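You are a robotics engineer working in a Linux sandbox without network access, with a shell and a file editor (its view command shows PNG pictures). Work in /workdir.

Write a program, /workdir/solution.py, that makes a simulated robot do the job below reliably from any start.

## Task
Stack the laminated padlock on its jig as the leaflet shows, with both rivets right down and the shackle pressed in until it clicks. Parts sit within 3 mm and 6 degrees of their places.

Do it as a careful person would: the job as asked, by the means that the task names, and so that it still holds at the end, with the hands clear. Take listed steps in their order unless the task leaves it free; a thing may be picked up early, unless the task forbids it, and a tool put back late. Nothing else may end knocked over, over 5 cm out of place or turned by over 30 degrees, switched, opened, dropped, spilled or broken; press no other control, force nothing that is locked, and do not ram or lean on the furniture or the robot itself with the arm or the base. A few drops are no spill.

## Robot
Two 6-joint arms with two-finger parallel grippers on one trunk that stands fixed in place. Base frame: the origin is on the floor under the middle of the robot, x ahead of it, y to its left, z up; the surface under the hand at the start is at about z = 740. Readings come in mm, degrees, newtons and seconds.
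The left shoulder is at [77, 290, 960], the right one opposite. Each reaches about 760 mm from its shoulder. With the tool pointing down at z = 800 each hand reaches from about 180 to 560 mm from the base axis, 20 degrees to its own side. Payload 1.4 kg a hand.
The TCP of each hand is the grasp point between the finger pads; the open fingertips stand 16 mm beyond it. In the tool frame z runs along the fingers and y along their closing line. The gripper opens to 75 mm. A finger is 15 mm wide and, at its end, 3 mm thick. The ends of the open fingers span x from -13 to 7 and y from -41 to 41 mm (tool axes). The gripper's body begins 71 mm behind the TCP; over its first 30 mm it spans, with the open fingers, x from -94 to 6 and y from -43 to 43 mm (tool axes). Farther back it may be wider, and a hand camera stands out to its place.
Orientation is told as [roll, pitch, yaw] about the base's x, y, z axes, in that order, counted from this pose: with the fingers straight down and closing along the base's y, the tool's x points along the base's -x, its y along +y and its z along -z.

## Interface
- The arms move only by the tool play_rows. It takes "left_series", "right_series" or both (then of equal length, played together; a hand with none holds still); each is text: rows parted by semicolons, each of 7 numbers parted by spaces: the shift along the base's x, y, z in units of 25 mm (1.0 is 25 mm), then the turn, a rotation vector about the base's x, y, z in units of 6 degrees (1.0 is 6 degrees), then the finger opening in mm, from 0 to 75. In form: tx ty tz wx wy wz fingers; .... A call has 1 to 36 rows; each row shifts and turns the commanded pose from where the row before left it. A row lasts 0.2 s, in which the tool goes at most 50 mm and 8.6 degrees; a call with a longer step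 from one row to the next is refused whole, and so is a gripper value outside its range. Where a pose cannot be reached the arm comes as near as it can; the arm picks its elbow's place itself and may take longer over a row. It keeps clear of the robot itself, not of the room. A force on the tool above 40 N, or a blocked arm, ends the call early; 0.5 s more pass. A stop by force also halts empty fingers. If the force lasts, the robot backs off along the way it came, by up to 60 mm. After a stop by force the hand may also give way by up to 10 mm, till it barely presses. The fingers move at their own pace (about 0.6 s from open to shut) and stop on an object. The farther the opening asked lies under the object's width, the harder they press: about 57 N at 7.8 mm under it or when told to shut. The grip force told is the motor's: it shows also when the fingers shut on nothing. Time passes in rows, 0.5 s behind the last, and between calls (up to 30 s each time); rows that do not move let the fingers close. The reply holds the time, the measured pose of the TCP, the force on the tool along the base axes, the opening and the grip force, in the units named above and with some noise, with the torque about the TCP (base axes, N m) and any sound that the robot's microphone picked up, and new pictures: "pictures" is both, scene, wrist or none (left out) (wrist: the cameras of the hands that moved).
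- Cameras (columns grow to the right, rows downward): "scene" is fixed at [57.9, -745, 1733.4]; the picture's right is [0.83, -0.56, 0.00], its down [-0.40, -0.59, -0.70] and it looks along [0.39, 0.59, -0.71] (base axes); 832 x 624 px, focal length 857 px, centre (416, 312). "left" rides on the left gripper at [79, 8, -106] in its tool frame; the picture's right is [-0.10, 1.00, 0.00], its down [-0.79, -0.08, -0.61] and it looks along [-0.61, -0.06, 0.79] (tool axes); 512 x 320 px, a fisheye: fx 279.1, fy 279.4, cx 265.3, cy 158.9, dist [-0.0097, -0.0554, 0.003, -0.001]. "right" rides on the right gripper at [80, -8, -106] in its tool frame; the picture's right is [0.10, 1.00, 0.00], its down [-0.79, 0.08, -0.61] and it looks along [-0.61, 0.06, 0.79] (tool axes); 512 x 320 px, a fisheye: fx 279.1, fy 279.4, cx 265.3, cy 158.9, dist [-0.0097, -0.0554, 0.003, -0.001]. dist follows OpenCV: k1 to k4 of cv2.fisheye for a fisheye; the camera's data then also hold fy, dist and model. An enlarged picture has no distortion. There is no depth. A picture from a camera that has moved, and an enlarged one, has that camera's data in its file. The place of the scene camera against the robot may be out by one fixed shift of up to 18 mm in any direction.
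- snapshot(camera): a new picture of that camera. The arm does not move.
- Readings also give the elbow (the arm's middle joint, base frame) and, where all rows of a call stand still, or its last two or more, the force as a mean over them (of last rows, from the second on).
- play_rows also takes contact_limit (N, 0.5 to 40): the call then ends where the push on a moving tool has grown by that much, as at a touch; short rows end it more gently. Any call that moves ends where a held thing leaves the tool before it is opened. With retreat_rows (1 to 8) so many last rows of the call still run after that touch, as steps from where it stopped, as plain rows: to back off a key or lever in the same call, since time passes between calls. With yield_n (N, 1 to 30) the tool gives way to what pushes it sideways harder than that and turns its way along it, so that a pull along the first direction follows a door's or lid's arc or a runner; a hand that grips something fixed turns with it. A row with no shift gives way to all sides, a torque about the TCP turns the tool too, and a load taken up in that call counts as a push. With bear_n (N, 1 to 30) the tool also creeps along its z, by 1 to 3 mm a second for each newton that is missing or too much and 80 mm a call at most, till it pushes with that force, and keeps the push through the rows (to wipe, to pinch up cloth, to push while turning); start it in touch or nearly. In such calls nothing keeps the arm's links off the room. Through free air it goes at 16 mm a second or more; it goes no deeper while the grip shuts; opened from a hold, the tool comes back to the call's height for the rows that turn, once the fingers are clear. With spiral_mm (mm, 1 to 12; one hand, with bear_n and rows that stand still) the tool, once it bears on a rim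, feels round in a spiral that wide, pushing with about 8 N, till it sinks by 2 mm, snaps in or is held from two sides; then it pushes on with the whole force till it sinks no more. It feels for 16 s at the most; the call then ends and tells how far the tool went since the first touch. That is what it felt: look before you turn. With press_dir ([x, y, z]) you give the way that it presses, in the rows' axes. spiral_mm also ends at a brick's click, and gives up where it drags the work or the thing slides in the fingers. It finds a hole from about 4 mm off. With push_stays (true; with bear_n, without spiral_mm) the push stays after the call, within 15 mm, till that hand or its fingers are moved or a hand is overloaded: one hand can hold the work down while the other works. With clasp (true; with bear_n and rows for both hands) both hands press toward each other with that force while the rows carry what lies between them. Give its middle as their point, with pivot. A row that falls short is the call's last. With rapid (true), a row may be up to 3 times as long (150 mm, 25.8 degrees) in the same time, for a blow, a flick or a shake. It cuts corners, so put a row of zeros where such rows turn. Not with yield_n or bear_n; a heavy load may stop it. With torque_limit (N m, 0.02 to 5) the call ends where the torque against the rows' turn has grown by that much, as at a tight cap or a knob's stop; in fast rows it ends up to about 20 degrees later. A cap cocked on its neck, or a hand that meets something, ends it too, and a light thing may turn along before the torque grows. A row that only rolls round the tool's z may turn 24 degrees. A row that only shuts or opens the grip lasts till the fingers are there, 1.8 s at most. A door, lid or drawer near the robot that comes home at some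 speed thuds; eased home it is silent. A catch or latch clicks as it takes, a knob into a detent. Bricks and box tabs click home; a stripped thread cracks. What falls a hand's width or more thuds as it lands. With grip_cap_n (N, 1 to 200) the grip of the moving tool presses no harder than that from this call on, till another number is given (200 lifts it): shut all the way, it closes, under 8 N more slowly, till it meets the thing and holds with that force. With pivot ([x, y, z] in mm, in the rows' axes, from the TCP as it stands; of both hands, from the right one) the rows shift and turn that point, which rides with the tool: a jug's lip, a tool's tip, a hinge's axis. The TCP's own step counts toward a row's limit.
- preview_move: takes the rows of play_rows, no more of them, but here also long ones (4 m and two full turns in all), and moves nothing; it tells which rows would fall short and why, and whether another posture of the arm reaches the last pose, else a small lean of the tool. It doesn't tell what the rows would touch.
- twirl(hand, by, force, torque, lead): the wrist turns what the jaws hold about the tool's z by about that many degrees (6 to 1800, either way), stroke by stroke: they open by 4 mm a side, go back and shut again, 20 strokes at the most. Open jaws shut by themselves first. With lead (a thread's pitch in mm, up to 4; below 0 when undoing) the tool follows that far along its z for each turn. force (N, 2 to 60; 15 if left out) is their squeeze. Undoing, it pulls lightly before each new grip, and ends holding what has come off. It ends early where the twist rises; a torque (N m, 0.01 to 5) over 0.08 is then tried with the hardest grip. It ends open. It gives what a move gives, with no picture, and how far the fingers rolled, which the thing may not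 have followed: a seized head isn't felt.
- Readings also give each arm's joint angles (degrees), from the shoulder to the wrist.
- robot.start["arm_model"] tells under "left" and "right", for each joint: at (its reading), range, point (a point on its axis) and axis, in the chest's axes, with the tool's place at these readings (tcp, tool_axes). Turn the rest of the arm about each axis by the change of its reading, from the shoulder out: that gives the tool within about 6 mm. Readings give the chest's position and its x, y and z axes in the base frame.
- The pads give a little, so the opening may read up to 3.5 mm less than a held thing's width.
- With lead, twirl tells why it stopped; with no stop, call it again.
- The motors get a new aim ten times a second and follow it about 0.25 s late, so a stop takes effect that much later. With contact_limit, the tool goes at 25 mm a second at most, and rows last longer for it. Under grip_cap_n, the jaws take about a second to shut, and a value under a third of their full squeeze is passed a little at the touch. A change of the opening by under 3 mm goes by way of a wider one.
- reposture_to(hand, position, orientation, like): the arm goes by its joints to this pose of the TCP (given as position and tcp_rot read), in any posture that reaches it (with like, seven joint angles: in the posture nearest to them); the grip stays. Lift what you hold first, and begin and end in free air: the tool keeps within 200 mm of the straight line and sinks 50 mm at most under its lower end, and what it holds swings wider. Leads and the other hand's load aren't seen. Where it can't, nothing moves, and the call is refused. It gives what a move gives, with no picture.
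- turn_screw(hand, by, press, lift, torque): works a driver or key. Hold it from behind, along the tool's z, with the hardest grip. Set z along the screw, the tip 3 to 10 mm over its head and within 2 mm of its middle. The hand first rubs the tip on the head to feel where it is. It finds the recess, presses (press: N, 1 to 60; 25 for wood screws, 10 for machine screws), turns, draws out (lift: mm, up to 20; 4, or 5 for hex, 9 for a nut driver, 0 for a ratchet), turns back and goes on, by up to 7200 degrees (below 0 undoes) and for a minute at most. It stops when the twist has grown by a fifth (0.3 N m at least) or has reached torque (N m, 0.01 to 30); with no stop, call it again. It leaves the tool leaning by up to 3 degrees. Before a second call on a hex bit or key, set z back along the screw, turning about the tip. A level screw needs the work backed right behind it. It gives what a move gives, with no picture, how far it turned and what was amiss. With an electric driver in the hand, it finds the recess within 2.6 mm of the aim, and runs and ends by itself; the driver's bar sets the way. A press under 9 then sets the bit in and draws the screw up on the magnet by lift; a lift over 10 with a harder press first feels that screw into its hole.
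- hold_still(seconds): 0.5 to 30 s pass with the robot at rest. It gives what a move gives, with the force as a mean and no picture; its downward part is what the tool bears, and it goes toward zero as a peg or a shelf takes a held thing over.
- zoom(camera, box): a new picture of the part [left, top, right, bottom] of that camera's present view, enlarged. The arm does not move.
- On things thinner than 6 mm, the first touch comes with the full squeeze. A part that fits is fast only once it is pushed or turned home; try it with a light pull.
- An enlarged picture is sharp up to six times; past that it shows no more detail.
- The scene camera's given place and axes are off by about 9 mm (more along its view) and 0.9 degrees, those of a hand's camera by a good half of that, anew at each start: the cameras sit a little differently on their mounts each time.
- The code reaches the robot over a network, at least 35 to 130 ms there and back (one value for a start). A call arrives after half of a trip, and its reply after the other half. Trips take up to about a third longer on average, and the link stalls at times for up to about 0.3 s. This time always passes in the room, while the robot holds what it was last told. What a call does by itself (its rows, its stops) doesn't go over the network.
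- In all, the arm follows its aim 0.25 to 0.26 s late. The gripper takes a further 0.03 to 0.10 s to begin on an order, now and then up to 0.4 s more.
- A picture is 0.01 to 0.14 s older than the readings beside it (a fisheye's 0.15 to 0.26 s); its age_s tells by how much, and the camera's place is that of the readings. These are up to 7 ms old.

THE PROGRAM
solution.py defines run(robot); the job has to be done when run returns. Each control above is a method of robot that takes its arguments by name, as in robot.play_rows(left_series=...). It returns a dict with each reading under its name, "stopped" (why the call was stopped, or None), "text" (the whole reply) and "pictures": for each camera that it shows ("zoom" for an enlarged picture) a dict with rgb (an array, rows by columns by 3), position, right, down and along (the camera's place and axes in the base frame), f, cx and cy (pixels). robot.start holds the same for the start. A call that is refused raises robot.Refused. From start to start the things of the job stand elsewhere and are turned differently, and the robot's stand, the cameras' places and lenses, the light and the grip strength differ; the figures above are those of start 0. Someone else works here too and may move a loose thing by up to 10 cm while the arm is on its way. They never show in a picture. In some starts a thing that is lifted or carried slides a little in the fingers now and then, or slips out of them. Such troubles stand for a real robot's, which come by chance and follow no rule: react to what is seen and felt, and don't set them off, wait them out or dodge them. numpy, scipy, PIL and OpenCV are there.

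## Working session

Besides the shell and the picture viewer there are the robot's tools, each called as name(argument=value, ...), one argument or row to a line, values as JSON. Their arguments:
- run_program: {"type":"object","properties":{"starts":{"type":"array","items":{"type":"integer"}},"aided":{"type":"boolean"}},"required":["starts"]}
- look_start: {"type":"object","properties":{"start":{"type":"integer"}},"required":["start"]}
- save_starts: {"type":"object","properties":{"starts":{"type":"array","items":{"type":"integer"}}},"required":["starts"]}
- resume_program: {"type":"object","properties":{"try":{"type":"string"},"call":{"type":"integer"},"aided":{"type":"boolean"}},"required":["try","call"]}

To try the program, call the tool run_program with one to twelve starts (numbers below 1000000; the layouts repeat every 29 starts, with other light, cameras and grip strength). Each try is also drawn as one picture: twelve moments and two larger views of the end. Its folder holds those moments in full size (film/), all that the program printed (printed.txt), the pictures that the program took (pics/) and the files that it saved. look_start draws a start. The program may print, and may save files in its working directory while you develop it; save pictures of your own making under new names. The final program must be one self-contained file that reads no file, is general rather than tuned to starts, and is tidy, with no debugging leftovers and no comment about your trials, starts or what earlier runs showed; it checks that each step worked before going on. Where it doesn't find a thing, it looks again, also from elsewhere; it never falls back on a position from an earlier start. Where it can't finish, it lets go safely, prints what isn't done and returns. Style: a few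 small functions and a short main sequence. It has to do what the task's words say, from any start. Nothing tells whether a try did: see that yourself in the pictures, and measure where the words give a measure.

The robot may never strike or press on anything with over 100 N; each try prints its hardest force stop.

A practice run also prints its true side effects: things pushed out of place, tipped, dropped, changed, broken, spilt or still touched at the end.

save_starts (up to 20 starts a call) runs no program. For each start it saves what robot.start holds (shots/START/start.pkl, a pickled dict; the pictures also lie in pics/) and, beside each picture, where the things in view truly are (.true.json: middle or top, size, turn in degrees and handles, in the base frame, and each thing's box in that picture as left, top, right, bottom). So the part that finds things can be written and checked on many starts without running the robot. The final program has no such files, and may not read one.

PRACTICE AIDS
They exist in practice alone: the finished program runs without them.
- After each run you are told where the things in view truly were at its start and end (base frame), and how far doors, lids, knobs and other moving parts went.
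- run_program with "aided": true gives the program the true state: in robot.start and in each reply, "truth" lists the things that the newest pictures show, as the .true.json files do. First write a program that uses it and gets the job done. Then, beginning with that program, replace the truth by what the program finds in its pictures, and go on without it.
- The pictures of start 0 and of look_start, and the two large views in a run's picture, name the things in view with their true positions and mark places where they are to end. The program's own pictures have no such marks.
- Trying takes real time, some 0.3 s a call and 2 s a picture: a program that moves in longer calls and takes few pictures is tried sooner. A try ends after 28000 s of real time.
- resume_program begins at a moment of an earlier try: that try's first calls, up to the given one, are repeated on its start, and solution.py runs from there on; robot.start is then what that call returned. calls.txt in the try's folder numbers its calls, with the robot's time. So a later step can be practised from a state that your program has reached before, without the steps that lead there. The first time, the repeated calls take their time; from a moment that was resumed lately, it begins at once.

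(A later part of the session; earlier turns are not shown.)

```bash
cd /workdir; cat dev/p0_head.py dev/p1_geom.py dev/p2_fit.py
```

```text
import copy
import itertools

import cv2
import numpy as np
from numpy.linalg import inv, norm
from scipy.spatial import ConvexHull
from scipy.spatial.transform import Rotation as Rot


DOWN = np.diag([-1., 1, -1])
JOINTS = [0, 1, 3, 4, 5, 6]
ROW_UNITS = np.array([25., 25, 25, 6, 6, 6])

TABLE = 741.5
PEDESTAL, PIN_TIPS, RISER = 6.2, 41.2, 10.
RIVET_STANDS, SHACKLE_STAND = [(-50, -48), (-2, -48)], (36.4, 24.2)
WOOD, STEEL = (150, 112, 76), (170, 172, 178)


SURE, FAIR = .55, .42
FRICTION = np.array([.1, .85, .45, .4, .3, .2])
STICKY = np.array([1, 6, 3, .3, .2, .03])
WEIGHTS = np.array([1, 1, .4, .4, .3, .5])
SLACK = np.array([.1, .15, .25, .25, .2, .1])


class Trouble(Exception):
    """Something that keeps a step from going on."""


# ---------------------------------------------------------------- geometry

def pose(p=(0, 0, 0), R=None):
    T = np.eye(4)
    T[:3, 3] = p
    if R is not None:
        T[:3, :3] = R
    return T


def turn(axis, degrees):
    return Rot.from_euler(axis, degrees, degrees=True).as_matrix()


def apply(T, P):
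    return np.asarray(P, float) @ T[:3, :3].T + T[:3, 3]


def unit(v):
    return v / (np.linalg.norm(v, axis=-1, keepdims=True) + 1e-12)


def nudge(T, step):
    """T shifted (mm) and turned (degrees) about its own axes."""
    return T @ pose(step[:3], Rot.from_rotvec(step[3:], degrees=True).as_matrix())


def between(A, B):
    """The step that nudges A onto B."""
    D = inv(A) @ B
    return np.r_[D[:3, 3], Rot.from_matrix(D[:3, :3]).as_rotvec(degrees=True)]


def moved(T, step):
    """T shifted (mm) and turned (degrees) about the room's axes, through its own origin."""
    return pose(T[:3, 3] + step[:3], Rot.from_rotvec(step[3:], degrees=True).as_matrix() @ T[:3, :3])


def offset(A, B):
    """The step that moves A onto B."""
    return np.r_[B[:3, 3] - A[:3, 3], Rot.from_matrix(B[:3, :3] @ A[:3, :3].T).as_rotvec(degrees=True)]


def tool_at(p, yaw=0., lean=0., roll=0.):
    """The tool at p, turned by yaw, its fingers leaning forward and sideways from straight down."""
    return pose(p, turn('z', yaw) @ turn('x', roll) @ turn('y', -lean) @ DOWN)


def yaw_of(T):
    return np.degrees(np.arctan2(-T[0, 1], T[1, 1]))


def tilt_of(T):
    return np.degrees(np.arccos(min(1, abs(T[2, 2]))))


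def rectangle(hx, hy, corner=0., at=(0, 0)):
    """Outline of a rectangle, anticlockwise, with rounded corners."""
    arc = np.radians([0, 30, 60, 90] if corner else [0])
    return np.vstack([np.c_[sx * (hx - corner) + corner * np.cos(arc + k * np.pi / 2),
                            sy * (hy - corner) + corner * np.sin(arc + k * np.pi / 2)]
                      for k, (sx, sy) in enumerate([(1, 1), (-1, 1), (-1, -1), (1, -1)])]) + at


def disc(r, at=(0, 0), n=12):
    a = np.arange(n) * 2 * np.pi / n
    return r * np.c_[np.cos(a), np.sin(a)] + at


def lifted(outline, z):
    return np.c_[outline, np.full(len(outline), float(z))]


class Solid:
    """A convex body, kept as its corners and its bounding planes."""

    def __init__(self, corners, planes=None):
        self.corners = np.asarray(corners, float)
        self.planes = np.unique(ConvexHull(corners).equations.round(6), axis=0) if planes is None else planes

    def at(self, T):
        return Solid(apply(T, self.corners), self.planes @ inv(T))

    def gap(self, P):
        return (P @ self.planes[:, :3].T + self.planes[:, 3]).max(1)

    def hides(self, eye, P, margin):
        """Which points lie behind the body, grown by margin, as seen from eye."""
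        a = self.planes[:, :3] @ eye + self.planes[:, 3] - margin
        b = (P - eye) @ self.planes[:, :3].T
        t = -a / np.where(np.abs(b) < 1e-9, 1e-9, b)
        enter, leave = np.where(b < 0, t, 0).max(1), np.where(b < 0, np.inf, t).min(1)
        clear = 1 - (2 * max(margin, 0) + 1) / np.linalg.norm(P - eye, axis=1)
        return (enter < leave) & (enter < clear)


def prism(outline, z0, z1):
    return Solid(np.vstack([lifted(outline, z0), lifted(outline, z1)]))


# Edge samples are rows of: point (3), direction (3), weight.

def lines(A, B, step=2., weight=1.):
    rows = [np.zeros((0, 7))]
    for a, b in zip(np.atleast_2d(A), np.atleast_2d(B)):
        n = int(np.linalg.norm(b - a) / step + .93) or 1
        P = a + (np.arange(n)[:, None] + .5) / n * (b - a)
        rows.append(np.c_[P, np.tile(unit(b - a), (n, 1)), np.full(n, weight)])
    return np.vstack(rows)


def loop(outline, z, step=2., weight=1.):
    P = lifted(outline, z)
    return lines(P, np.roll(P, -1, 0), step, weight)


def ring(r, at, z, n=16, weight=1.):
    u = disc(1, n=n)
    return np.c_[lifted(r * u + at, z), -u[:, 1], u[:, 0], np.zeros(n), np.full(n, weight)]


def facing(edges, eye):
    """Which samples of an anticlockwise level loop have their outer side toward eye."""
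    sight = eye - edges[:, :3]
    return edges[:, 4] * sight[:, 0] - edges[:, 3] * sight[:, 1] > 0


def rod(axis, r, eye, weight=1.):
    """Both contours of a round bar along a row of points."""
    along = unit(np.gradient(axis, axis=0))
    side = unit(np.cross(along, axis - eye)) * r
    return np.vstack([np.c_[axis + s * side, along, np.full(len(axis), weight)] for s in (1, -1)])


def upright(at, z0, z1, n):
    return np.linspace([*at, z0], [*at, z1], n)
# ---------------------------------------------------------------- fitting shapes to pictures

def camera_of(picture):
    axes = np.c_[picture['right'], picture['down'], picture['along']]
    return pose(picture['position'], Rot.from_matrix(axes).as_matrix())


def vivid(change):
    """A change of colour, with its hue weighted over its brightness."""
    return 2.65 * change - 1.65 * change.mean(-1, keepdims=True)


def peaks(response, count):
    """Flat indices of the highest local maxima of a map."""
    tops = np.flatnonzero(response == cv2.dilate(response, np.ones((5, 5))))
    return tops[np.argsort(-response.flat[tops])[:count]]


class View:
    """An undistorted picture. T is the camera's pose; blockers are the solids in its way, in its own axes."""

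    def __init__(self, picture):
        self.T = camera_of(picture)
        self.f, self.centre = picture['f'], np.array([picture['cx'], picture['cy']]) - .5
        self.rgb = np.asarray(picture['rgb'])[..., :3]
        self.size = np.array(self.rgb.shape[1::-1])
        self.image = cv2.GaussianBlur(np.log(self.rgb.astype(np.float32) + 25), (0, 0), .7)
        dx, dy = [vivid(2 * change) for change in np.gradient(self.image, axis=(1, 0))]
        xx, yy, xy = (dx * dx).mean(2), (dy * dy).mean(2), (dx * dy).mean(2)
        self.grain = np.dstack([xx - yy, 2 * xy]) / (xx + yy + .1 ** 2)[..., None]
        self.blockers = []

    def past(self, solids, margin):
        """The same view with more solids in its way."""
        view = copy.copy(self)
        view.blockers = self.blockers + [(solid.at(inv(self.T)), margin) for solid in solids]
        return view

    def pixels(self, P):
        C = apply(inv(self.T), P)
        return C[..., :2] / np.maximum(C[..., 2:], 1) * self.f + self.centre

    def sees(self, P):
        uv, C = self.pixels(P), apply(inv(self.T), P)
        ok = ((uv > 3) & (uv < self.size - 4)).all(1)
        for solid, margin in self.blockers:
            ok[ok] = ~solid.hides(np.zeros(3), C[ok], margin)
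        return ok

    def sample(self, uv, image=None):
        uv = uv.astype(np.float32)
        return cv2.remap(self.image if image is None else image, uv[..., 0], uv[..., 1],
                         cv2.INTER_LINEAR, borderMode=cv2.BORDER_REPLICATE)

    def edges_of(self, shape, T):
        """The samples of a shape that this view can see."""
        edges = shape(apply(inv(T), self.T[:3, 3]))
        return edges[self.sees(apply(T, edges[:, :3]))]

    def project(self, edges, T):
        uv = self.pixels(apply(T, edges[:, :3]))
        along = unit(self.pixels(apply(T, edges[:, :3] + .1 * edges[:, 3:6])) - uv)
        return uv, along[:, ::-1] * [1, -1]

    def match(self, uv, normal, spread):
        """For each sample, the offset along its normal to the likeliest edge, and that edge's strength."""
        offsets = np.arange(-int(2.5 * spread) - 3, int(2.5 * spread) + 4.)
        grid = uv[:, None] + offsets[:, None] * normal[:, None]
        side = normal[:, None, ::-1] * [1.3, -1.3]
        colour = (self.sample(grid - side) + self.sample(grid) + self.sample(grid + side)) / 3
        g = np.sqrt((vivid(colour[:, 2:] - colour[:, :-2]) ** 2).mean(2))
        before, here, after = g[:, :-2], g[:, 1:-1], g[:, 2:]
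        offsets = offsets[2:-2] + (after - before) / (2 * np.maximum(2 * here - before - after, 1e-6))
        strength = here ** 2 / (here ** 2 + .07 ** 2) * ((here >= before) & (here > after))
        best = (strength * here ** .3 * np.exp(-.5 * np.clip(offsets / spread, -9, 9) ** 2)).argmax(1)
        rows = np.arange(len(uv))
        return np.clip(offsets[rows, best], -99, 99), strength[rows, best]


def guesses(view, shape, T, give, count):
    """Poses about T at which the shape's edges run along the grain of the picture."""
    edges = view.edges_of(shape, T)
    if len(edges) < 10:
        return []
    edges = edges[::len(edges) // 250 + 1]
    uv, normal = view.project(edges, T)
    grain = np.c_[normal[:, 0] ** 2 - normal[:, 1] ** 2, 2 * normal.prod(1)] * edges[:, 6:]
    flow = np.array([100 * (view.pixels(apply(nudge(T, step / 100), edges[:, :3])) - uv).ravel() for step in np.diag(give)])
    modes, sizes, _ = np.linalg.svd(flow, full_matrices=False)
    sizes = sizes / len(uv) ** .5
    found = [(0, k * modes[:, 2]) for k in np.linspace(-2.4, 2.4, 7)]
    for k, n, span, blur, keep in ((0, 41, 2.6, max(sizes * [.065, 0, .3, .6, 0, 0]), 2), (2, 11, .65, sizes[4] / 2, 1)):
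        grid = np.stack(np.meshgrid(np.linspace(-span, span, n), np.linspace(-2.6, 2.6, n)), -1).reshape(-1, 2) @ modes[:, k:k + 2].T
        fine, coarse = [cv2.GaussianBlur(view.grain, (0, 0), np.clip(blur, 1.5, 7) * width) for width in (1, 3)]
        starts, found, bands = found, [], fine - .6 * coarse
        for steps in (start + grid for _, start in starts):
            response = (view.sample(uv + (steps @ flow).reshape(len(steps), -1, 2), bands) * grain).sum((1, 2))
            response *= np.exp(-.02 * (steps ** 2).sum(1))
            found += [(response[i], steps[i]) for i in peaks(response.reshape(n, n), keep)]
    distinct = []
    for _, step in sorted(found, key=lambda guess: -guess[0]):
        if all(norm((step - other) @ modes * sizes) > 3 for other in distinct):
            distinct.append(step)
    return [nudge(T, step * give) for step in distinct[:count]]


def fit(views, shape, T, give, spreads=(4, 3, 2, 1.5, 1, 1), anchor=None):
    """Moves T till the shape's edges lie on edges of the pictures; gives the pose and a score of 0 to 1.

    give is how far each of its shifts (mm) and turns (degrees) may be from the anchor pose."""
    anchor = T if anchor is None else anchor
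    stiff = 1 / np.maximum(np.asarray(give, float), 1e-3) ** 2
    for spread in spreads:
        J, d, w = [], [], []
        for view in views:
            edges = view.edges_of(shape, T)
            if len(edges) < 4:
                continue
            uv, normal = view.project(edges, T)
            offset, strength = view.match(uv, normal, spread)
            M = inv(view.T) @ T
            C = apply(M, edges[:, :3])
            push = np.c_[normal, -(normal * C[:, :2]).sum(1) / C[:, 2]] * view.f / C[:, 2:] @ M[:3, :3]
            J.append(np.c_[push, np.radians(np.cross(edges[:, :3], push))])
            d.append(offset)
            w.append(strength * edges[:, 6])
        if not J:
            return T, 0.
        J, d, w = np.vstack(J), np.concatenate(d), np.concatenate(w)
        step, away = np.zeros(6), between(anchor, T)
        for scale in np.array([1.5, 1, .7, .5, .5]) * spread:
            trust = w / (1 + ((d - J @ step) / scale) ** 2) ** 2 / (1 + .5 * spread ** 2)
            step = np.linalg.solve(J.T * trust @ J + np.diag(stiff), J.T @ (trust * d) - stiff * away)
        T = nudge(T, step)
    return T, score(views, shape, T)


def score(views, shape, T):
    """The share of the shape's visible edges that lie on edges of the pictures."""
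    found, total = 0, 8
    for view in views:
        edges = view.edges_of(shape, T)
        if len(edges):
            offset, strength = view.match(*view.project(edges, T), 1.)
            found += edges[:, 6] @ (strength * np.exp(-.5 * (offset / .9) ** 2))
            total += edges[:, 6].sum()
    return found / total


def seek(views, shape, T, give, count=4):
    """Like fit, for a shape that may lie farther from T than its edges lie from other edges."""
    starts = [T] + guesses(views[0], shape, T, np.asarray(give, float), count)
    return max((fit(views, shape, start, give, (6, 4, 3, 2, 1.5, 1, 1), T) for start in starts), key=lambda found: found[1])
```

```bash
cd /workdir; cat dev/p3_shapes.py dev/p4_hand.py dev/p5_spot.py
```

```text
# ---------------------------------------------------------------- what things look like
# A shape is a function that gives the edge samples which can be seen from a point, all in the thing's own axes.

def joined(*shapes):
    return lambda eye: np.vstack([shape(eye) if callable(shape) else shape for shape in shapes])


def placed(shape, T):
    def edges(eye):
        rows = shape(apply(inv(T), eye))
        return np.c_[apply(T, rows[:, :3]), rows[:, 3:6] @ T[:3, :3].T, rows[:, 6]]
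    return edges


def behind(shape, solids, margin=-.4):
    def edges(eye):
        rows = shape(eye)
        for solid in solids:
            rows = rows[~solid.hides(eye, rows[:, :3], margin)]
        return rows
    return edges


def below(shape, z):
    def edges(eye):
        rows = shape(eye)
        return rows[rows[:, 2] < z]
    return edges


def front(edges):
    return lambda eye: edges[facing(edges, eye)]


def back(edges):
    return lambda eye: edges[~facing(edges, eye)]


def block(outline, z0, z1, step=2.):
    return joined(loop(outline, z1, step), front(loop(outline, z0, step)))


def shaft(r, at, z0, z1, n=10):
    return lambda eye: rod(upright(at, z0, z1, n), r, eye)


def turned(profile, at=(0, 0), n=36):
    """Points all round a turned body with this profile of radii and heights."""
    return np.vstack([lifted(disc(r, at, n), z) for r, z in profile])


def contour(points, step=1.5, weight=1.):
    """The outline of the convex body that has these corners."""
    def edges(eye):
        sight = (points - eye) @ np.linalg.svd([points[0] - eye])[2].T
        corners = points[cv2.convexHull(np.float32(sight[:, 1:] / sight[:, :1]), returnPoints=False).ravel()]
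        corners = np.vstack([corners, corners[0]])
        way = np.r_[0, norm(np.diff(corners, axis=0), axis=1).cumsum()]
        here, ahead = [np.c_[tuple(np.interp(np.arange(0, way[-1] - .5, step) + on, way, c) for c in corners.T)] for on in (0, .5)]
        return np.c_[(here + ahead) / 2, unit(ahead - here), np.full(len(here), weight)]
    return edges


def can(r, at, z0, z1):
    return joined(ring(r, at, z1, 20), front(ring(r, at, z0, 20)), shaft(r, at, z0 + 1, z1 - 1, 8))


def fingers(opening):
    def one(side):
        def line(a, b, n):
            a, b = [np.array([x, side * (opening / 2 + y), z]) for x, y, z in (a, b)]
            return lines(a, b, norm(b - a) / n)
        return np.vstack([line((6, 2.99, 14.5), (6.2, 7.52, -11.4), 16), line((6.2, 7.52, -11.4), (6.5, 19.3, -40), 20),
                          line((6, 1.1, 16), (6, 2.1, 16), 3), line((4, 0, 15.8), (-4.5, 0, 15.8), 5),
                          line((-5.9, 0, 15.8), (-29.2, 0, -15), 24)])
    return joined(one(1), one(-1))


def finger_sections(opening, side):
    """Corners of the cuts through a finger, from its tip to the gripper's body."""
    cuts = [(16, -5.9, 3), (-12, -27, 7.6), (-41, -55, 19.6), (-64, -94, 27)]
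    return np.array([[(x, side * (opening / 2 + y), z) for x in (6.2, far) for y in (0, thick)] for z, far, thick in cuts])


def gripper_solids(opening):
    cuts = [finger_sections(opening, side) for side in (1, -1)]
    return [Solid(np.vstack(cut[k:k + 2])) for cut in cuts for k in range(3)] + [prism(rectangle(50, 45, at=(-44, 0)), -101, -64)]


def gripper_cloud(opening):
    """Points all over the fingers, the gripper's body and its camera."""
    points = [lifted(rectangle(22, 30, at=(79, 0)), -84), lifted(rectangle(50, 45, at=(-44, 0)), -64)]
    for side in (1, -1):
        cuts = finger_sections(opening, side)
        rails = np.vstack([np.linspace(a, b, 10) for a, b in zip(cuts, cuts[1:])])
        points.append(np.linspace(rails[:, :2], rails[:, 2:], 7).reshape(-1, 3))
    return np.vstack(points)


class Thing:
    """Something of known shape and colour, its y along its long side.

    T is its pose, stacked its shape on top of the stack, and lying its tilt when it has fallen over."""

    def __init__(self, name, shape, solids, outline, top, colour, lying=0):
        self.name, self.shape, self.solids, self.colour = name, shape, solids, np.log(np.add(colour, 25.))
        self.outline, self.top, self.lying, self.T, self.stacked = outline, top, lying, None, shape
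        self.width, self.length = np.ptp(outline, axis=0)
        self.round = self.length < self.width + .1

    def bodies(self):
        return [solid.at(self.T) for solid in self.solids]

    def corners(self, T=None):
        return apply(self.T if T is None else T, np.vstack([solid.corners for solid in self.solids]))

    def border(self):
        """Points just inside and just outside its top face."""
        rim = loop(self.outline, self.top, self.width / 4)
        out = np.cross(rim[:, 3:6], [0, 0, 1]) * np.clip(self.width / 14, 2, 7)
        return rim[:, :3] - out, rim[:, :3] + out


def board(name, hx, hy, thickness, colour, shapes=(), solids=()):
    outline = rectangle(hx, hy)
    screws = [ring(3.5, at, .9, 12) for at in rectangle(hx - 6.8, hy - 6.8)]
    thing = Thing(name, joined(block(outline, -thickness, 0, 3.), *screws, *shapes),
                  [prism(outline, -thickness, 0), *solids], outline, 0, colour)
    thing.level = TABLE + thickness
    return thing


def make_jig():
    pedestal, pins = rectangle(15, 36), [(9.5, 25), (-9.5, -25)]
    shapes = [block(pedestal, 0, PEDESTAL), loop(rectangle(4.6, 31.3, at=(33.5, 0)), 0), *[shaft(2, at, 10, 38, 12) for at in pins]]
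    return board('jig', 43.8, 57.8, 9.1, (85, 100, 115), shapes,
                 [prism(pedestal, 0, PEDESTAL), *[prism(disc(2, at, 6), 0, PIN_TIPS) for at in pins]])


def make_plate_tray():
    risers = [rectangle(10, 26.5, at=(x, y)) for x in (-64, 0, 64) for y in (-48, 48)]
    return board('plate tray', 97, 89, 6.4, WOOD, [], [prism(riser, 0, RISER) for riser in risers])


def make_parts_tray():
    blocks = [(rectangle(5.2, 8, at=(-49.5, 0)), 0, 9.6), (rectangle(9.9, 28, at=SHACKLE_STAND), 0, 22.1)]
    return board('parts tray', 80, 75, 6.5, WOOD, [block(*b) for b in blocks] + [can(6.24, at, 0, 14.3) for at in RIVET_STANDS],
                 [prism(*b) for b in blocks] + [prism(disc(6.24, at), 0, 14.3) for at in RIVET_STANDS])


def make_plate(name, colour, *holes):
    outline = rectangle(16.5, 32, 7)
    layers = [front(loop(outline, z, 4., .3)) for z in (5 / 3, 10 / 3)]
    holes = joined(*[ring(2.43, at, 5, 12) for at in rectangle(9.5, 25)], *holes)
    plate = Thing(name, joined(block(outline, 0, 5), *layers, holes), [prism(outline, 0, 5)], outline, 5, colour)
    plate.stacked = joined(back(loop(outline, 5)), holes)
    return plate


def make_plates():
    legs = [ring(5.27, (0, y), 5, 20) for y in (-17, 17)]
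    half = np.array([(7.5, 12.1), (5.3, 12.1), (5.3, 18), (2.6, 22.3), (-2.6, 22.3), (-5.3, 18), (-5.3, 12.1), (-7.5, 12.1)])
    return [make_plate('keyhole plate', (50, 105, 195), ring(5.33, (0, 0), 5, 20)),
            *[make_plate('core plate', (160, 162, 170), ring(8.45, (0, 0), 5, 28), *legs) for _ in range(3)],
            make_plate('latch plate', (165, 135, 40), loop(np.vstack([half, -half]), 5)),
            make_plate('shackle plate', (55, 54, 58), *legs)]


def make_cylinder():
    body, stem = [(7.3, 0), (7.9, .8), (7.9, 14.2), (7.3, 15)], [(2.45, 14), (2.45, 19.3), (2.03, 19.72)]
    solids = [Solid(turned(body, n=12)), Solid(turned(stem, n=8))]
    shape = behind(joined(contour(turned(body)), contour(turned(stem), 1.2)), solids)
    return Thing('lock cylinder', shape, solids, disc(7.9), 15, (185, 140, 35), lying=90)


def make_bar():
    outline = rectangle(6.94, 11.55, 2.75)
    return Thing('locking bar', joined(block(outline, 0, 4.3, 1.2), ring(3.2, (0, 0), 4.3)), [prism(outline, 0, 4.3)], outline, 4.3, (175, 100, 45))


def make_rivet():
    shank, head = [(.4, 0), (1.92, 2.2), (1.92, 32)], [(3.5, 30), (4.1, 30.6), (4.1, 33), (3.08, 34)]
    solids = [Solid(turned(shank, n=8)), Solid(turned(head, n=12))]
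    shape = behind(joined(contour(turned(shank), 1.2, .7), contour(turned(head), .8), ring(3.08, (0, 0), 34, 14)), solids)
    return Thing('rivet', shape, solids, disc(4.1), 34, STEEL, lying=86)


def make_shackle():
    bow = np.array([(0, 17 * np.cos(a), 42.9 + 17 * np.sin(a)) for a in np.linspace(0, np.pi, 25)])
    axis = np.vstack([upright((0, 17), 3, 41, 20), bow, upright((0, -17), 41, 3, 20)])
    ball = 4.7 * np.vstack([np.eye(3), -np.eye(3), unit(np.array(list(itertools.product((-1, 1), repeat=3))))])
    knots = np.vstack([(0, 17, 4.7), bow[::6], (0, -17, 4.7)])
    solids = [Solid(np.vstack([a + ball, b + ball])) for a, b in zip(knots, knots[1:])]
    ends = [contour(turned([(3.7, 0), (4.71, 1.8), (4.71, 30)], (0, y)), .8, .6) for y in (-17, 17)]
    shape = joined(lambda eye: rod(axis, 4.71, eye), *[below(end, 2) for end in ends])
    return Thing('shackle', shape, solids, rectangle(4.7, 21.7), 60, STEEL, lying=90)


# ---------------------------------------------------------------- the arms

class Hand:
    """One arm. The motors tell the pose read, which is off by error; aim is the pose last commanded.

    part is what the fingers hold, hold its pose in the tool's axes, and taken that pose as it was gripped."""

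    def __init__(self, robot, side):
        self.robot, self.side, self.model = robot, side, robot.start['arm_model'][side]
        self.lens, self.sign = robot.start['pictures'][side], 1 if side == 'left' else -1
        self.grip, self.part, self.hold, self.taken, self.heard = 75, None, None, None, ''
        self.error, self.sag, self.skew, self.twist, self.fixes = np.zeros(6), np.zeros(6), pose(), 0, []
        self.note(robot.start)
        self.aim = self.located_at = self.read
        self.mount = inv(self.read) @ camera_of(self.lens)

    @property
    def T(self):
        return moved(self.read, self.error_at(self.read))

    def error_at(self, read):
        """The error last found, carried over to another place: the room may be turned by twist against the arm."""
        x, y = read[:2, 3] - self.located_at[:2, 3]
        return self.error + [-self.twist * y, self.twist * x, 0, 0, 0, 0]

    def reading_at(self, T):
        return moved(T, -self.error_at(moved(T, -self.error)))

    def note(self, reply):
        self.reply, self.opening = reply, reply[self.side + '_opening']
        self.joints = np.array(reply[self.side + '_joint angles'], float)
        self.read = pose(reply[self.side + '_position'], turn('xyz', reply[self.side + '_tcp_rot']) @ DOWN)
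        self.heard += str(reply.get('heard', ''))
        self.carry()

    def carry(self):
        if self.part:
            self.part.T = self.T @ self.hold

    def chain(self, joints):
        """The tool's pose at these joint angles, and its Jacobian in mm and degrees."""
        model, T, axes = self.model, pose(self.reply['chest position']), []
        for i in JOINTS:
            axis, point = unit(np.array(model['axis'][i], float)), np.array(model['point'][i], float)
            axes.append((T[:3, :3] @ axis, apply(T, point)))
            R = Rot.from_rotvec(axis * (joints[i] - model['at'][i]), degrees=True).as_matrix()
            T = T @ pose(point - R @ point, R)
        T = T @ pose(model['tcp'], Rot.from_matrix(np.transpose(model['tool_axes'])).as_matrix())
        return T, np.array([[*np.radians(np.cross(axis, T[:3, 3] - point)), *axis] for axis, point in axes]).T

    def reaches(self, goal, bend=40.):
        """Whether the arm gets there with its joints off their limits and its elbow bent by at least bend."""
        goal, joints = self.reading_at(goal), np.array(self.model['at'], float)
        low, high = (np.array(self.model['range'], float) + [4, -4])[JOINTS].T
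        low[2] = bend
        for _ in range(25):
            T, J = self.chain(joints)
            if norm(offset(T, goal)) < .2:
                return True
            joints[JOINTS] = np.clip(joints[JOINTS] + np.clip(np.linalg.solve(J, offset(T, goal)), -20, 20), low, high)
        return False

    def play(self, poses, **options):
        rows = []
        for T in poses:
            rows.append(' '.join(f'{v:.5f}' for v in [*offset(self.aim, T) / ROW_UNITS, self.grip]))
            self.aim = T
        self.note(self.robot.play_rows(**{self.side + '_series': ';'.join(rows)}, **options))
        log('  play', self.side[0], len(rows), 'read-aim', offset(self.aim, self.read), 'F', np.array(self.reply[self.side + '_wrist_force']), 'open', self.opening, self.reply['stopped'] or '', sound(self.reply))  #D
        if self.reply['stopped'] or norm(offset(self.aim, self.read)[:3]) > 40:
            self.aim = self.read
            raise Trouble(f"the {self.side} arm was stopped ({self.reply['stopped']})")

    def path(self, corners, pace):
        """Poses a row apart on straight lines through the corners."""
        poses = [self.aim]
        for corner in corners:
            start, step = poses[-1], offset(poses[-1], corner)
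            n = int(max(norm(step[:3]) / pace, norm(step[3:]) / 5)) + 1
            poses += [moved(start, step * (k + 1) / n) for k in range(n)]
        return poses[1:] + poses[-1:]

    def aim_for(self, goal, start):
        """The command that brings the tool from start to goal against its joints' sag and friction."""
        J = self.chain(self.joints)[1]
        way = np.linalg.solve(J, offset(start, goal))
        return moved(self.reading_at(goal), J @ (self.sag + .8 * FRICTION * np.tanh(way / SLACK)))

    def go(self, *goals, pace=25.):
        poses = self.path([self.aim_for(goal, start) for start, goal in zip((self.T, *goals), goals)], pace)
        for k in range(0, len(poses), 36):
            self.play(poses[k:k + 36])

    def miss(self, goal):
        return norm(offset(self.T, goal) * WEIGHTS)

    def settle(self, goal, within, rounds=5):
        """Moves to a goal nearby and corrects till the readings are within so many mm of it.

        The last corrections fall mostly to the wrist, which sticks less than shoulder and elbow."""
        wanted = None
        for k in range(rounds):
            if self.miss(goal) < within:
                break
            J = self.chain(self.joints)[1]
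            if wanted is not None:
                self.sag = np.clip(self.sag + .3 * np.linalg.solve(J, offset(self.T, wanted)), -FRICTION / 2, FRICTION / 2)
            A = J * WEIGHTS[:, None]
            way = np.linalg.solve(A.T @ A + np.diag(STICKY / (1 + self.miss(goal) ** 2 / 4)), A.T @ (offset(self.T, goal) * WEIGHTS))
            wanted = moved(self.T, J @ way)
            self.go(wanted, pace=12.)
        log(' settle', k, offset(goal, self.T), 'sag', self.sag)  #D

    def fingers_to(self, opening):
        self.grip = opening
        self.play([self.aim] * 3)

    def shift(self, step, about):
        """Adds a step, made about that pose, to the command."""
        self.play([moved(about, step) @ inv(about) @ self.aim] * 2)

    def box_for(self, points):
        """The part of the fisheye picture that holds these points of the room."""
        points = apply(inv(self.T @ self.skew @ self.mount), points)
        radial = norm(points[:, :2], axis=1, keepdims=True) + 1e-9
        angle = np.arctan2(radial, points[:, 2:])
        bent = angle * np.polyval([*self.lens['dist'][::-1], 1], angle ** 2)
        uv = np.clip(self.lens['f'] * bent * points[:, :2] / radial + [self.lens['cx'], self.lens['cy']], 0, [512, 320])
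        middle, half = (uv.min(0) + uv.max(0)) / 2, np.maximum(np.ptp(uv, axis=0) / 2, 40)
        return [int(v) for v in np.r_[np.maximum(middle - half, 0), np.minimum(middle + half, [512, 320])]]

    def look(self, points):
        """An enlarged view of these points of the room."""
        view = View(self.robot.zoom(camera=self.side, box=self.box_for(points))['pictures']['zoom'])
        self.read = moved(self.read, np.r_[view.T[:3, 3] - (self.read @ self.mount)[:3, 3], 0, 0, 0])
        self.carry()
        view.T = self.T @ self.skew @ inv(self.read) @ view.T
        return view.past([solid.at(self.T) for solid in gripper_solids(self.opening)], 1.)

    def calibrate(self):
        """Finds how the camera sits on the gripper from a view of the open fingers."""
        for _ in range(3):
            view = self.look(apply(self.T, [(6, y, z) for y in (-65, 65) for z in (-30, 30)]))
            view.blockers = []
            T, quality = seek([view], fingers(75), self.T, [7, 7, 7, .35, .35, .35], 8)
            show(view, [(fingers(75), T)], 'self %.2f' % quality, between(self.T, T))  #D
            if quality > .55:
                self.skew = inv(T) @ self.T @ self.skew
                return
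            self.go(moved(self.T, np.array([10, 25 * self.sign, -10, 0, 0, 0])))
        raise Trouble(f'the {self.side} camera does not show its fingers')

    def correct(self, view, seen, true):
        """Takes in that what the view shows at the pose seen is at the pose true."""
        self.error, self.located_at = offset(self.read, true @ inv(seen) @ self.T), self.read
        self.fixes.append([*self.read[:2, 3], *self.error[:2]])
        x, y, dx, dy = (self.fixes - np.mean(self.fixes, 0)).T
        self.twist = (x @ dy - y @ dx) / (x @ x + y @ y + 2500)
        view.T = true @ inv(seen) @ view.T
        self.carry()


# ---------------------------------------------------------------- finding things

def bodies_of(things):
    return [body for thing in things for body in thing.bodies()]


def box_about(p, hx, hy):
    return lifted(rectangle(hx, hy, at=p[:2]), p[2])


def colour_matches(view, thing, level, middle, reach):
    """Level poses within reach of middle at which the thing's top face stands out by its colour."""
    pitch = np.clip(thing.width / 14, 1.5, 3)
    n = 2 * int(reach / pitch) + 1
    grid = np.stack(np.meshgrid(*[(np.arange(n) - n // 2) * pitch] * 2), -1).reshape(-1, 2) + middle[:2]
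    P = lifted(grid, level + thing.top)
    shade = view.sample(view.pixels(P).reshape(n, n, 2)) - thing.colour
    grey = shade.mean(2, keepdims=True)
    unlike = ((shade - grey) ** 2).sum(2) / (.12 + .2 * thing.colour.std()) ** 2 + (grey[..., 0] / .45) ** 2
    plan = np.float32(np.where(view.sees(P).reshape(n, n), np.exp(-.5 * unlike), .15))
    yaws, maps = [0] if thing.round else np.arange(-85, 91, 5), []
    for yaw in yaws:
        shifts = np.round(np.array(thing.border()) @ turn('z', yaw).T / pitch).astype(int)
        pad = np.abs(shifts).max()
        padded = np.pad(plan, pad, constant_values=.15)
        inside, outside = [sum(padded[pad + y:, pad + x:][:n, :n] for x, y, _ in shift) / len(shift) for shift in shifts]
        maps.append(inside - outside)
    best, response = np.argmax(maps, 0), np.max(maps, 0)
    return [(response.flat[k], pose([*grid[k], level], turn('z', yaws[best.flat[k]]))) for k in peaks(response, 6)]


def rests(thing, T, solids):
    """Whether something bears the thing at T, and nothing else is in its place."""
    under, within = apply(T, [(0, 0, -1.5)]), apply(T, lifted(.5 * thing.outline, 2.5))
    borne = under[0, 2] < TABLE or any(solid.gap(under)[0] < 2 for solid in solids)
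    return borne and all(solid.gap(within).min() > 0 for solid in solids)


def best_fit(view, thing, starts, give):
    return max([seek([view], thing.shape, T, give, 2) for T in starts] or [(None, 0)], key=lambda found: found[1])
```

```bash
cd /workdir; cat dev/p6_bench.py
```

```text
class Bench:
    """The two hands and all that is known about the things before them."""

    def __init__(self, robot):
        self.left, self.right = Hand(robot, 'left'), Hand(robot, 'right')
        self.jig, self.plate_tray, self.parts_tray = make_jig(), make_plate_tray(), make_parts_tray()
        self.plates = make_plates()
        self.smalls = [make_rivet(), make_rivet(), make_shackle(), make_cylinder(), make_bar()]
        self.stands = dict(zip(self.smalls, [*RIVET_STANDS, SHACKLE_STAND]))
        self.stack, self.things = [], [self.jig, self.plate_tray, self.parts_tray, *self.plates, *self.smalls]

    def known(self, but=None):
        return [thing for thing in self.things if thing.T is not None and thing is not but]

    def near(self, point, reach, but=None):
        return [thing for thing in self.known(but) if norm(thing.T[:2, 3] - point[:2]) < reach + thing.length * .6]

    def lookouts(self, hand, x, y):
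        """Takes the hand from one lookout over that place to the next."""
        for dx, dy, lean in ((0, 0, 15), (0, 60, 15), (0, -60, 20), (-70, 0, 10), (40, 0, 30)):
            goal = tool_at((np.clip(x - 91, 330, 460) + dx, y + dy * hand.sign, 950), 0, lean)
            if hand.reaches(goal, 25):
                self.travel(hand, goal)
                yield np.array([x, y + dy * hand.sign, TABLE])

    def find_board(self, hand, view, board, middle):
        """Finds a board anywhere in the view and sets the hand's error by it."""
        starts = [T for _, T in colour_matches(view, board, board.level, middle, 230)[:3]]
        T, quality = best_fit(view, board, starts, [6, 6, 10, 3, 3, 3])
        show(view, [(board.shape, T)], f'{board.name} {quality:.2f}', between(pose(), T))  #D
        if quality < SURE:
            return False
        if board.T is None:
            board.T = pose([*T[:2, 3], board.level], turn('z', yaw_of(T)))
        hand.correct(view, T, board.T)
        return True

    def find_part(self, view, part, middle, reach):
        """Finds a part in its stand, or lying within reach of middle."""
        solids = bodies_of(self.near(middle, reach, part))
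        if part in self.stands:
            starts, give = [self.parts_tray.T @ pose([*self.stands[part], 0])], [1, 1, .5, 2.5, 2.5, 0 if part.round else 2]
        else:
            levels = (TABLE, self.parts_tray.level, self.parts_tray.level + RISER)
            matches = [m for level in levels for m in colour_matches(view, part, level, middle, reach) if rests(part, m[1], solids)]
            matches.sort(key=lambda match: -match[0])
            starts = [T for response, T in matches[:4] if response > .5 * matches[0][0]]
            give = [5, 5, .1, 0, 0, 0] if part.round else [2, 2, .1, 0, 0, 5]
        view = view.past(solids, -.8)
        T, quality = best_fit(view, part, starts, give)
        if starts and quality < SURE and not part.round:
            T, quality = best_fit(view, part, starts, [3, 3, 3, 15, 15, 10])
        show(view, [(part.shape, T)] if starts else [], f'{part.name} {quality:.2f}', between(pose(), T) if starts else '', len(starts), truth(part, T))  #D
        if quality > FAIR:
            part.T = T
        return quality > FAIR

    def survey(self, hand, tray, parts):
        """Finds the jig, a tray and the parts that belong on it."""
        for middle in self.lookouts(hand, 515, 90 * hand.sign - 40):
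            view = hand.look(box_about(middle, 120, 190))
            if self.find_board(hand, view, self.jig, middle) & self.find_board(hand, view, tray, middle):
                view = hand.look(box_about(tray.T[:3, 3], tray.width / 2 + 10, tray.length / 2 + 10))
                self.locate(hand, view, [tray])
                if all([self.find_part(view, part, tray.T[:3, 3], 150) for part in parts if part.T is None]):
                    return
        raise Trouble('not found: ' + ', '.join(thing.name for thing in (self.jig, tray, *parts) if thing.T is None))

    def search(self, hand, part):
        """Finds a part anew that is no longer where it was."""
        last = np.r_[part.T[:2, 3], TABLE]
        for _ in self.lookouts(hand, *last[:2]):
            view = hand.look(box_about(last, 120, 120))
            self.locate(hand, view, self.near(last, 120, part))
            if self.find_part(view, part, last, 130):
                return
        raise Trouble(f'the {part.name} is not found')

    def locate(self, hand, view, things, cover=None):
        """Sets the hand's error by known things in the view; cover may hide some of them."""
        tool, doubt = hand.T, 1.2 + min(norm(offset(hand.located_at, hand.read) * [1, 1, 1, 3, 3, 3]) / 25, 5)
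        buried = [thing for thing in self.stack if thing in self.plates][:-1]
        shapes = [placed(thing.stacked if thing in self.stack else thing.shape, thing.T) for thing in things if thing not in buried]
        shape = behind(joined(np.zeros((0, 7)), *shapes), bodies_of(things))
        edges = placed(shape, inv(tool))(apply(inv(tool), view.T[:3, 3]))
        clear = view.past(cover.bodies(), 1.5) if cover else view
        T, quality = seek([clear], lambda eye: edges, tool, doubt * np.array([1, 1, 1, .3, .3, .3]))
        if quality < SURE:
            far, better = seek([clear], lambda eye: edges, tool, (doubt + 4) * np.array([1, 1, 1, .3, .3, .3]), 8)
            T, quality = (far, better) if better > quality + .05 else (T, quality)
        DRAWN.append((lambda eye: edges, T, copy.copy(clear))); log(' locate %.2f doubt %.1f' % (quality, doubt), offset(T, tool), 'twist %.3f' % hand.twist)  #D
        if quality > FAIR:
            hand.correct(view, T, tool)
        return quality > FAIR

    def refit(self, view, part, shape, T, tight, loose):
        """The part's pose near T, and whether it is far off; it takes a clearly better fit to believe that."""
        view = view.past(bodies_of(self.near(T[:3, 3], 60, part)), -.4)
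        spin = [1, 1, 1, 1, 1, not part.round]
        close, quality = seek([view], shape, T, np.multiply(tight, spin), 1)
        far, better = seek([view], shape, T, np.multiply(loose, spin))
        log(' refit', part.name, '%.2f' % quality, between(T, close), '%.2f' % better, between(T, far))  #D
        DRAWN.append((shape, far if better > quality + .06 else close, copy.copy(view)))  #D
        if max(quality, better - .06) < FAIR - .07 * part.round:
            raise Trouble(f'the {part.name} is not seen where it should be')
        return (far, True) if better > quality + .06 else (close, False)

    def watch_part(self, hand, part):
        """Looks at a loose part; renews the hand's error and the part's pose."""
        view = hand.look(np.vstack([part.corners(), box_about(part.T[:3, 3], 22, 40)]))
        self.locate(hand, view, self.near(part.T[:3, 3], 70))
        part.T, _ = self.refit(view, part, part.shape, part.T, [1, 1, .1, .2, .2, 1.5], [4, 4, 2, 5, 5, 6])

    def watch_jig(self, hand, part):
        """Looks at the stack and at a part held over it or left on it; renews the hand's error and the part's pose."""
        view = hand.look(np.vstack([part.corners(), apply(self.jig.T, box_about([0, 0, PEDESTAL], 24, 42))]))
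        if hand.part:
            part.T, slid = self.refit(view, part, part.shape, hand.T @ hand.taken, [.7, .3, .7, .5, 2, .4], [4, 1, 4, 2, 10, 1.5])
            hand.hold = inv(hand.T) @ part.T
            hand.taken = hand.hold if slid else hand.taken
        if not self.locate(hand, view, [self.jig, *self.stack], part):
            raise Trouble('the jig is not seen where it should be')
        if not hand.part:
            part.T, _ = self.refit(view, part, part.stacked, part.T, [.4, .4, .5, .3, .3, .7], [.6, .6, 4, 4, 4, 2])

    def travel(self, hand, goal):
        """Takes the hand to goal, over all that stands between."""
        start, load = hand.T, np.vstack([gripper_cloud(hand.grip)[8:], *([hand.part.corners(hand.hold)] if hand.part else [])])
        line = np.linspace(start[:3, 3], goal[:3, 3], 8)
        top = max([thing.corners()[:, 2].max() for p in line for thing in self.near(p, 60, hand.part)] + [TABLE]) + 22
        over = [moved(T, np.eye(6)[2] * max(0, top - apply(T, load)[:, 2].min())) for T in (start, goal)]
        if not all(hand.reaches(T, 20) for T in (over[1], goal)):
            raise Trouble(f'the {hand.side} arm cannot reach {goal[:3, 3].round()}')
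        hand.sag /= 2
        hand.go(*[T for T, end in zip(over, (start, goal)) if T[2, 3] > end[2, 3] + 1], goal)
```

```bash
cd /workdir; cat dev/p7_work.py
```

```text
# ---------------------------------------------------------------- handling the parts

def raised(T, height):
    return moved(T, np.eye(6)[2] * height)


def grasp_pose(part, yaw, lean, foot):
    """The tool's pose in the part's axes, its fingertips foot above the part's base."""
    T = tool_at((0, 0, 0), yaw, lean)
    T[:3, 3] = turn('z', yaw) @ [-6 * (1 - abs(lean) / 45), 0, foot] - apply(T, (6, 0, 16))
    return T


def plan_grasp(bench, hand, step):
    """The grasp and opening that both poses of the part allow and that keep clearest of its neighbours."""
    part, seat, plans = step.part, step.seat(), []
    solids = [prism(rectangle(2000, 2000), 0, TABLE), *bodies_of(bench.near(part.T[:3, 3], 110, part))]
    level = pose(part.T[:3, 3], part.T[:3, :3] @ turn('z', -yaw_of(part.T)))
    yaws = (0, 25, -25, 50, -50, 75, -75) if part.round else (0,)
    for yaw, lean, slack, higher in itertools.product(yaws, range(5, 50, 5), (11, 6), (0, 1.5)):
        T = level @ pose(R=turn('z', yaw)) if part.round else part.T
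        grasp, opening = grasp_pose(part, 0, lean, step.foot + higher), min(part.length + slack, 75)
        cloud = apply(T @ grasp, gripper_cloud(opening))
        under, beside = [min(solid.gap(cloud + [0, 0, up]).min() for solid in solids) for up in (0, 3.5)]
        cost = abs(lean - 20) / 10 + abs(yaw) / 25 + (11 - slack) / 5 + higher / 2 + 2 * max(0, 4 - beside) + 4 * max(0, .5 - under)
        plans.append((cost, T, grasp, opening))
    for cost, T, grasp, opening in sorted(plans, key=lambda plan: plan[0]):
        if all(hand.reaches(raised(end @ grasp, height), bend) for end in (T, seat) for height, bend in ((0, 45), (60, 35))):
            log('plan', part.name, 'cost %.1f' % cost, 'lean %.0f' % tilt_of(grasp), 'yaw %.0f' % yaw_of(T), opening, 'foot %.1f' % apply(grasp, (6, 0, 16))[2])  #D
            part.T = T
            return grasp, opening
    raise Trouble(f'the {part.name} is out of reach')


def pick(bench, hand, step):
    part = step.part
    grasp, hand.grip = plan_grasp(bench, hand, step)
    clear = part.corners()[:, 2].max() - part.T[2, 3] - step.foot
    bench.travel(hand, raised(part.T @ grasp, clear + 25))
    for height, within in ((clear + 6, 2.), (0, .7), (0, .7), (0, .7)):
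        bench.watch_part(hand, part)
        if hand.miss(part.T @ grasp) < 1:
            break
        hand.settle(raised(part.T @ grasp, height), within)
    hold = inv(hand.T) @ part.T
    hand.fingers_to(0)
    log('gripped', hand.opening, between(part.T @ grasp, hand.T))  #D
    if not -4.5 < hand.opening - part.length < 1.5:
        raise Trouble(f'the {part.name} was not gripped')
    hand.part = part
    hand.hold = hand.taken = moved(hold, np.eye(6)[1] * -hold[1, 3])


def feed(bench, hand, step, bias):
    """Lowers the part in small steps, steering it toward its seat; tells whether it went into the mouth."""
    part, free, touches = step.part, None, 0
    for k in range(30):
        if k % 2 == 0 and step.height() < step.mouth + 9:
            bench.watch_jig(hand, part)
        miss, gap = offset(part.T, step.seat()) + np.r_[bias, 0, 0, 0, 0], step.height() - step.mouth
        log(' feed', k, 'gap %.1f' % gap, miss, 'lag', offset(hand.aim, hand.read)[:3])  #D
        if gap < -step.depth or touches > 6:
            break
        if gap > 1.2 or free is None:
            free = hand.aim[2, 3] - gap
            hand.shift(np.r_[.7 * miss[:2], -np.clip(gap / 2 - norm(miss[:2]) + .7, .6, 3.5), .5 * miss[3:]], part.T)
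        else:
            touches += 1
            side = unit(miss[:2]) * np.clip(1.2 * norm(miss[:2]), 0, 1.5)
            hand.shift(np.r_[side, -np.clip(hand.aim[2, 3] - free + 10, 0, 3), 0, 0, .5 * miss[5]], part.T)
    return gap < -step.depth


def sink(bench, hand, step):
    """Takes a part that has gone in down to its seat; tells whether it got near enough to drop home."""
    for _ in range(3):
        if step.height() > step.drop + 1:
            hand.go(step.tool(hand, max(step.drop - 1, step.height() - 15)), pace=6.)
    for _ in range(4):
        if step.height() > step.drop + 1:
            hand.shift(np.r_[offset(step.part.T, step.seat())[:2], -3, 0, 0, 0], step.part.T)
    log('release at', between(step.seat(), step.part.T))  #D
    return step.height() < min(step.drop + 6, step.mouth - step.depth)


def snap(hand):
    """Presses the shackle down, harder step by step, till it clicks."""
    for _ in range(14):
        if 'snap' in hand.heard:
            break
        hand.shift(np.eye(6)[2] * -2.5, hand.T)
    return 'snap' in hand.heard


def insert(bench, hand, step):
    """Lines the part up over its seat and takes it home; where it lands on the rim, it is lifted and set on again."""
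    bench.travel(hand, step.tool(hand, step.mouth + 25))
    for attempt, bias in enumerate([0] * 4 + [-.7, .7] * 3):
        if attempt:
            hand.go(step.tool(hand, step.mouth + 22), pace=10.)
        bench.watch_jig(hand, step.part)
        hand.go(step.tool(hand, step.mouth + 13), pace=8.)
        hand.heard = ''
        if feed(bench, hand, step, (bias, 0)) and sink(bench, hand, step) and (not step.clicks or snap(hand)):
            return
    raise Trouble(f'the {step.part.name} does not go in')


def let_go(hand, opening):
    """Eases the arm, opens the fingers and draws them up."""
    hand.go(hand.T, pace=8.)
    hand.part = None
    hand.fingers_to(min(opening, 75))
    hand.go(raised(hand.T, 25), pace=8.)


def check_seat(bench, hand, step):
    step.part.T = step.seat()
    bench.watch_jig(hand, step.part)
    log('seated', between(step.seat(), step.part.T))  #D
    if step.height() > 2 or tilt_of(step.part.T) > 4 or 'pop' in hand.heard:
        raise Trouble(f'the {step.part.name} is not right down')
    step.part.T = pose([*step.part.T[:2, 3], step.seat()[2, 3]], turn('z', yaw_of(step.part.T)))
    bench.stack.append(step.part)


class Step:
    """A part and its seat: at the place at on the thing guide.

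    mouth is the height over the seat at which it begins to go in, depth how far below that it is surely in,
    drop the height from which it may be let go, and foot that of the fingertips over its base."""

    def __init__(self, part, guide, at, mouth, depth, drop, foot, clicks=False):
        self.part, self.guide, self.at, self.clicks = part, guide, at, clicks
        self.mouth, self.depth, self.drop, self.foot = mouth, depth, drop, foot

    def seat(self):
        return pose(apply(self.guide.T, self.at), turn('z', yaw_of(self.guide.T)))

    def height(self):
        return between(self.seat(), self.part.T)[2]

    def tool(self, hand, height):
        return raised(self.seat(), height) @ inv(hand.hold)


def leaflet(bench):
    plates = [Step(plate, bench.jig, (0, 0, PEDESTAL + 5 * k), PIN_TIPS - PEDESTAL - 5 * k, 2.8, 2, -1) for k, plate in enumerate(bench.plates)]
    first, second, shackle, cylinder, bar = bench.smalls
    core, latch, cover = [bench.plates[k] for k in (1, 4, 5)]
    return [*plates[:2], Step(cylinder, core, (0, 0, 0), 5, 2.5, .5, 7), *plates[2:5], Step(bar, latch, (0, 0, 0), 5, 2.2, 1.5, 1.2), plates[5],
            Step(first, cover, (-9.5, 25, -25), 30, 3.5, 2, 29), Step(second, cover, (9.5, -25, -25), 30, 3.5, 2, 29),
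            Step(shackle, cover, (0, 0, -20), 25, 3.5, 1, 32, clicks=True)]


def park(bench, hand):
    bench.travel(hand, tool_at((380, 230 * hand.sign, 900), 0, 15))


def hand_for(bench, part):
    """The hand on the part's side; the other one makes room."""
    hand, other = (bench.left, bench.right)[::1 if part.T[1, 3] > bench.jig.T[1, 3] else -1]
    if other.part:
        return other
    if abs(other.T[1, 3]) < 200:
        park(bench, other)
    return hand


def recover(bench, hand, part):
    """Backs off after trouble; a part that is not in the fingers is looked for anew."""
    hand.fingers_to(hand.grip)
    if hand.part and hand.opening > 1.5:
        hand.go(raised(hand.T, 20), pace=8.)
    else:
        let_go(hand, max(hand.opening + 8, part.length + 8))
        hand.grip = 75
        bench.search(hand, part)


def fit_part(bench, step):
    for tries_left in range(4, -1, -1):
        hand = hand_for(bench, step.part)
        try:
            if not hand.part:
                pick(bench, hand, step)
            insert(bench, hand, step)
            let_go(hand, step.part.length + 9)
            return check_seat(bench, hand, step)
        except Trouble as trouble:
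            log('TROUBLE', trouble)  #D
            if not tries_left:
                raise
            recover(bench, hand, step.part)


def prepare(bench):
    for hand in (bench.left, bench.right):
        hand.calibrate()
    for hand, tray, parts in ((bench.left, bench.plate_tray, bench.plates), (bench.right, bench.parts_tray, bench.smalls)):
        bench.survey(hand, tray, parts)
        park(bench, hand)


def run(robot):
    bench = Bench(robot)
    steps = leaflet(bench)
    prepare(bench)
    for step in steps:
        if checkpoint(bench, steps.index(step)): continue  #D
        fit_part(bench, step)
    for hand in (bench.left, bench.right):
        park(bench, hand)
```

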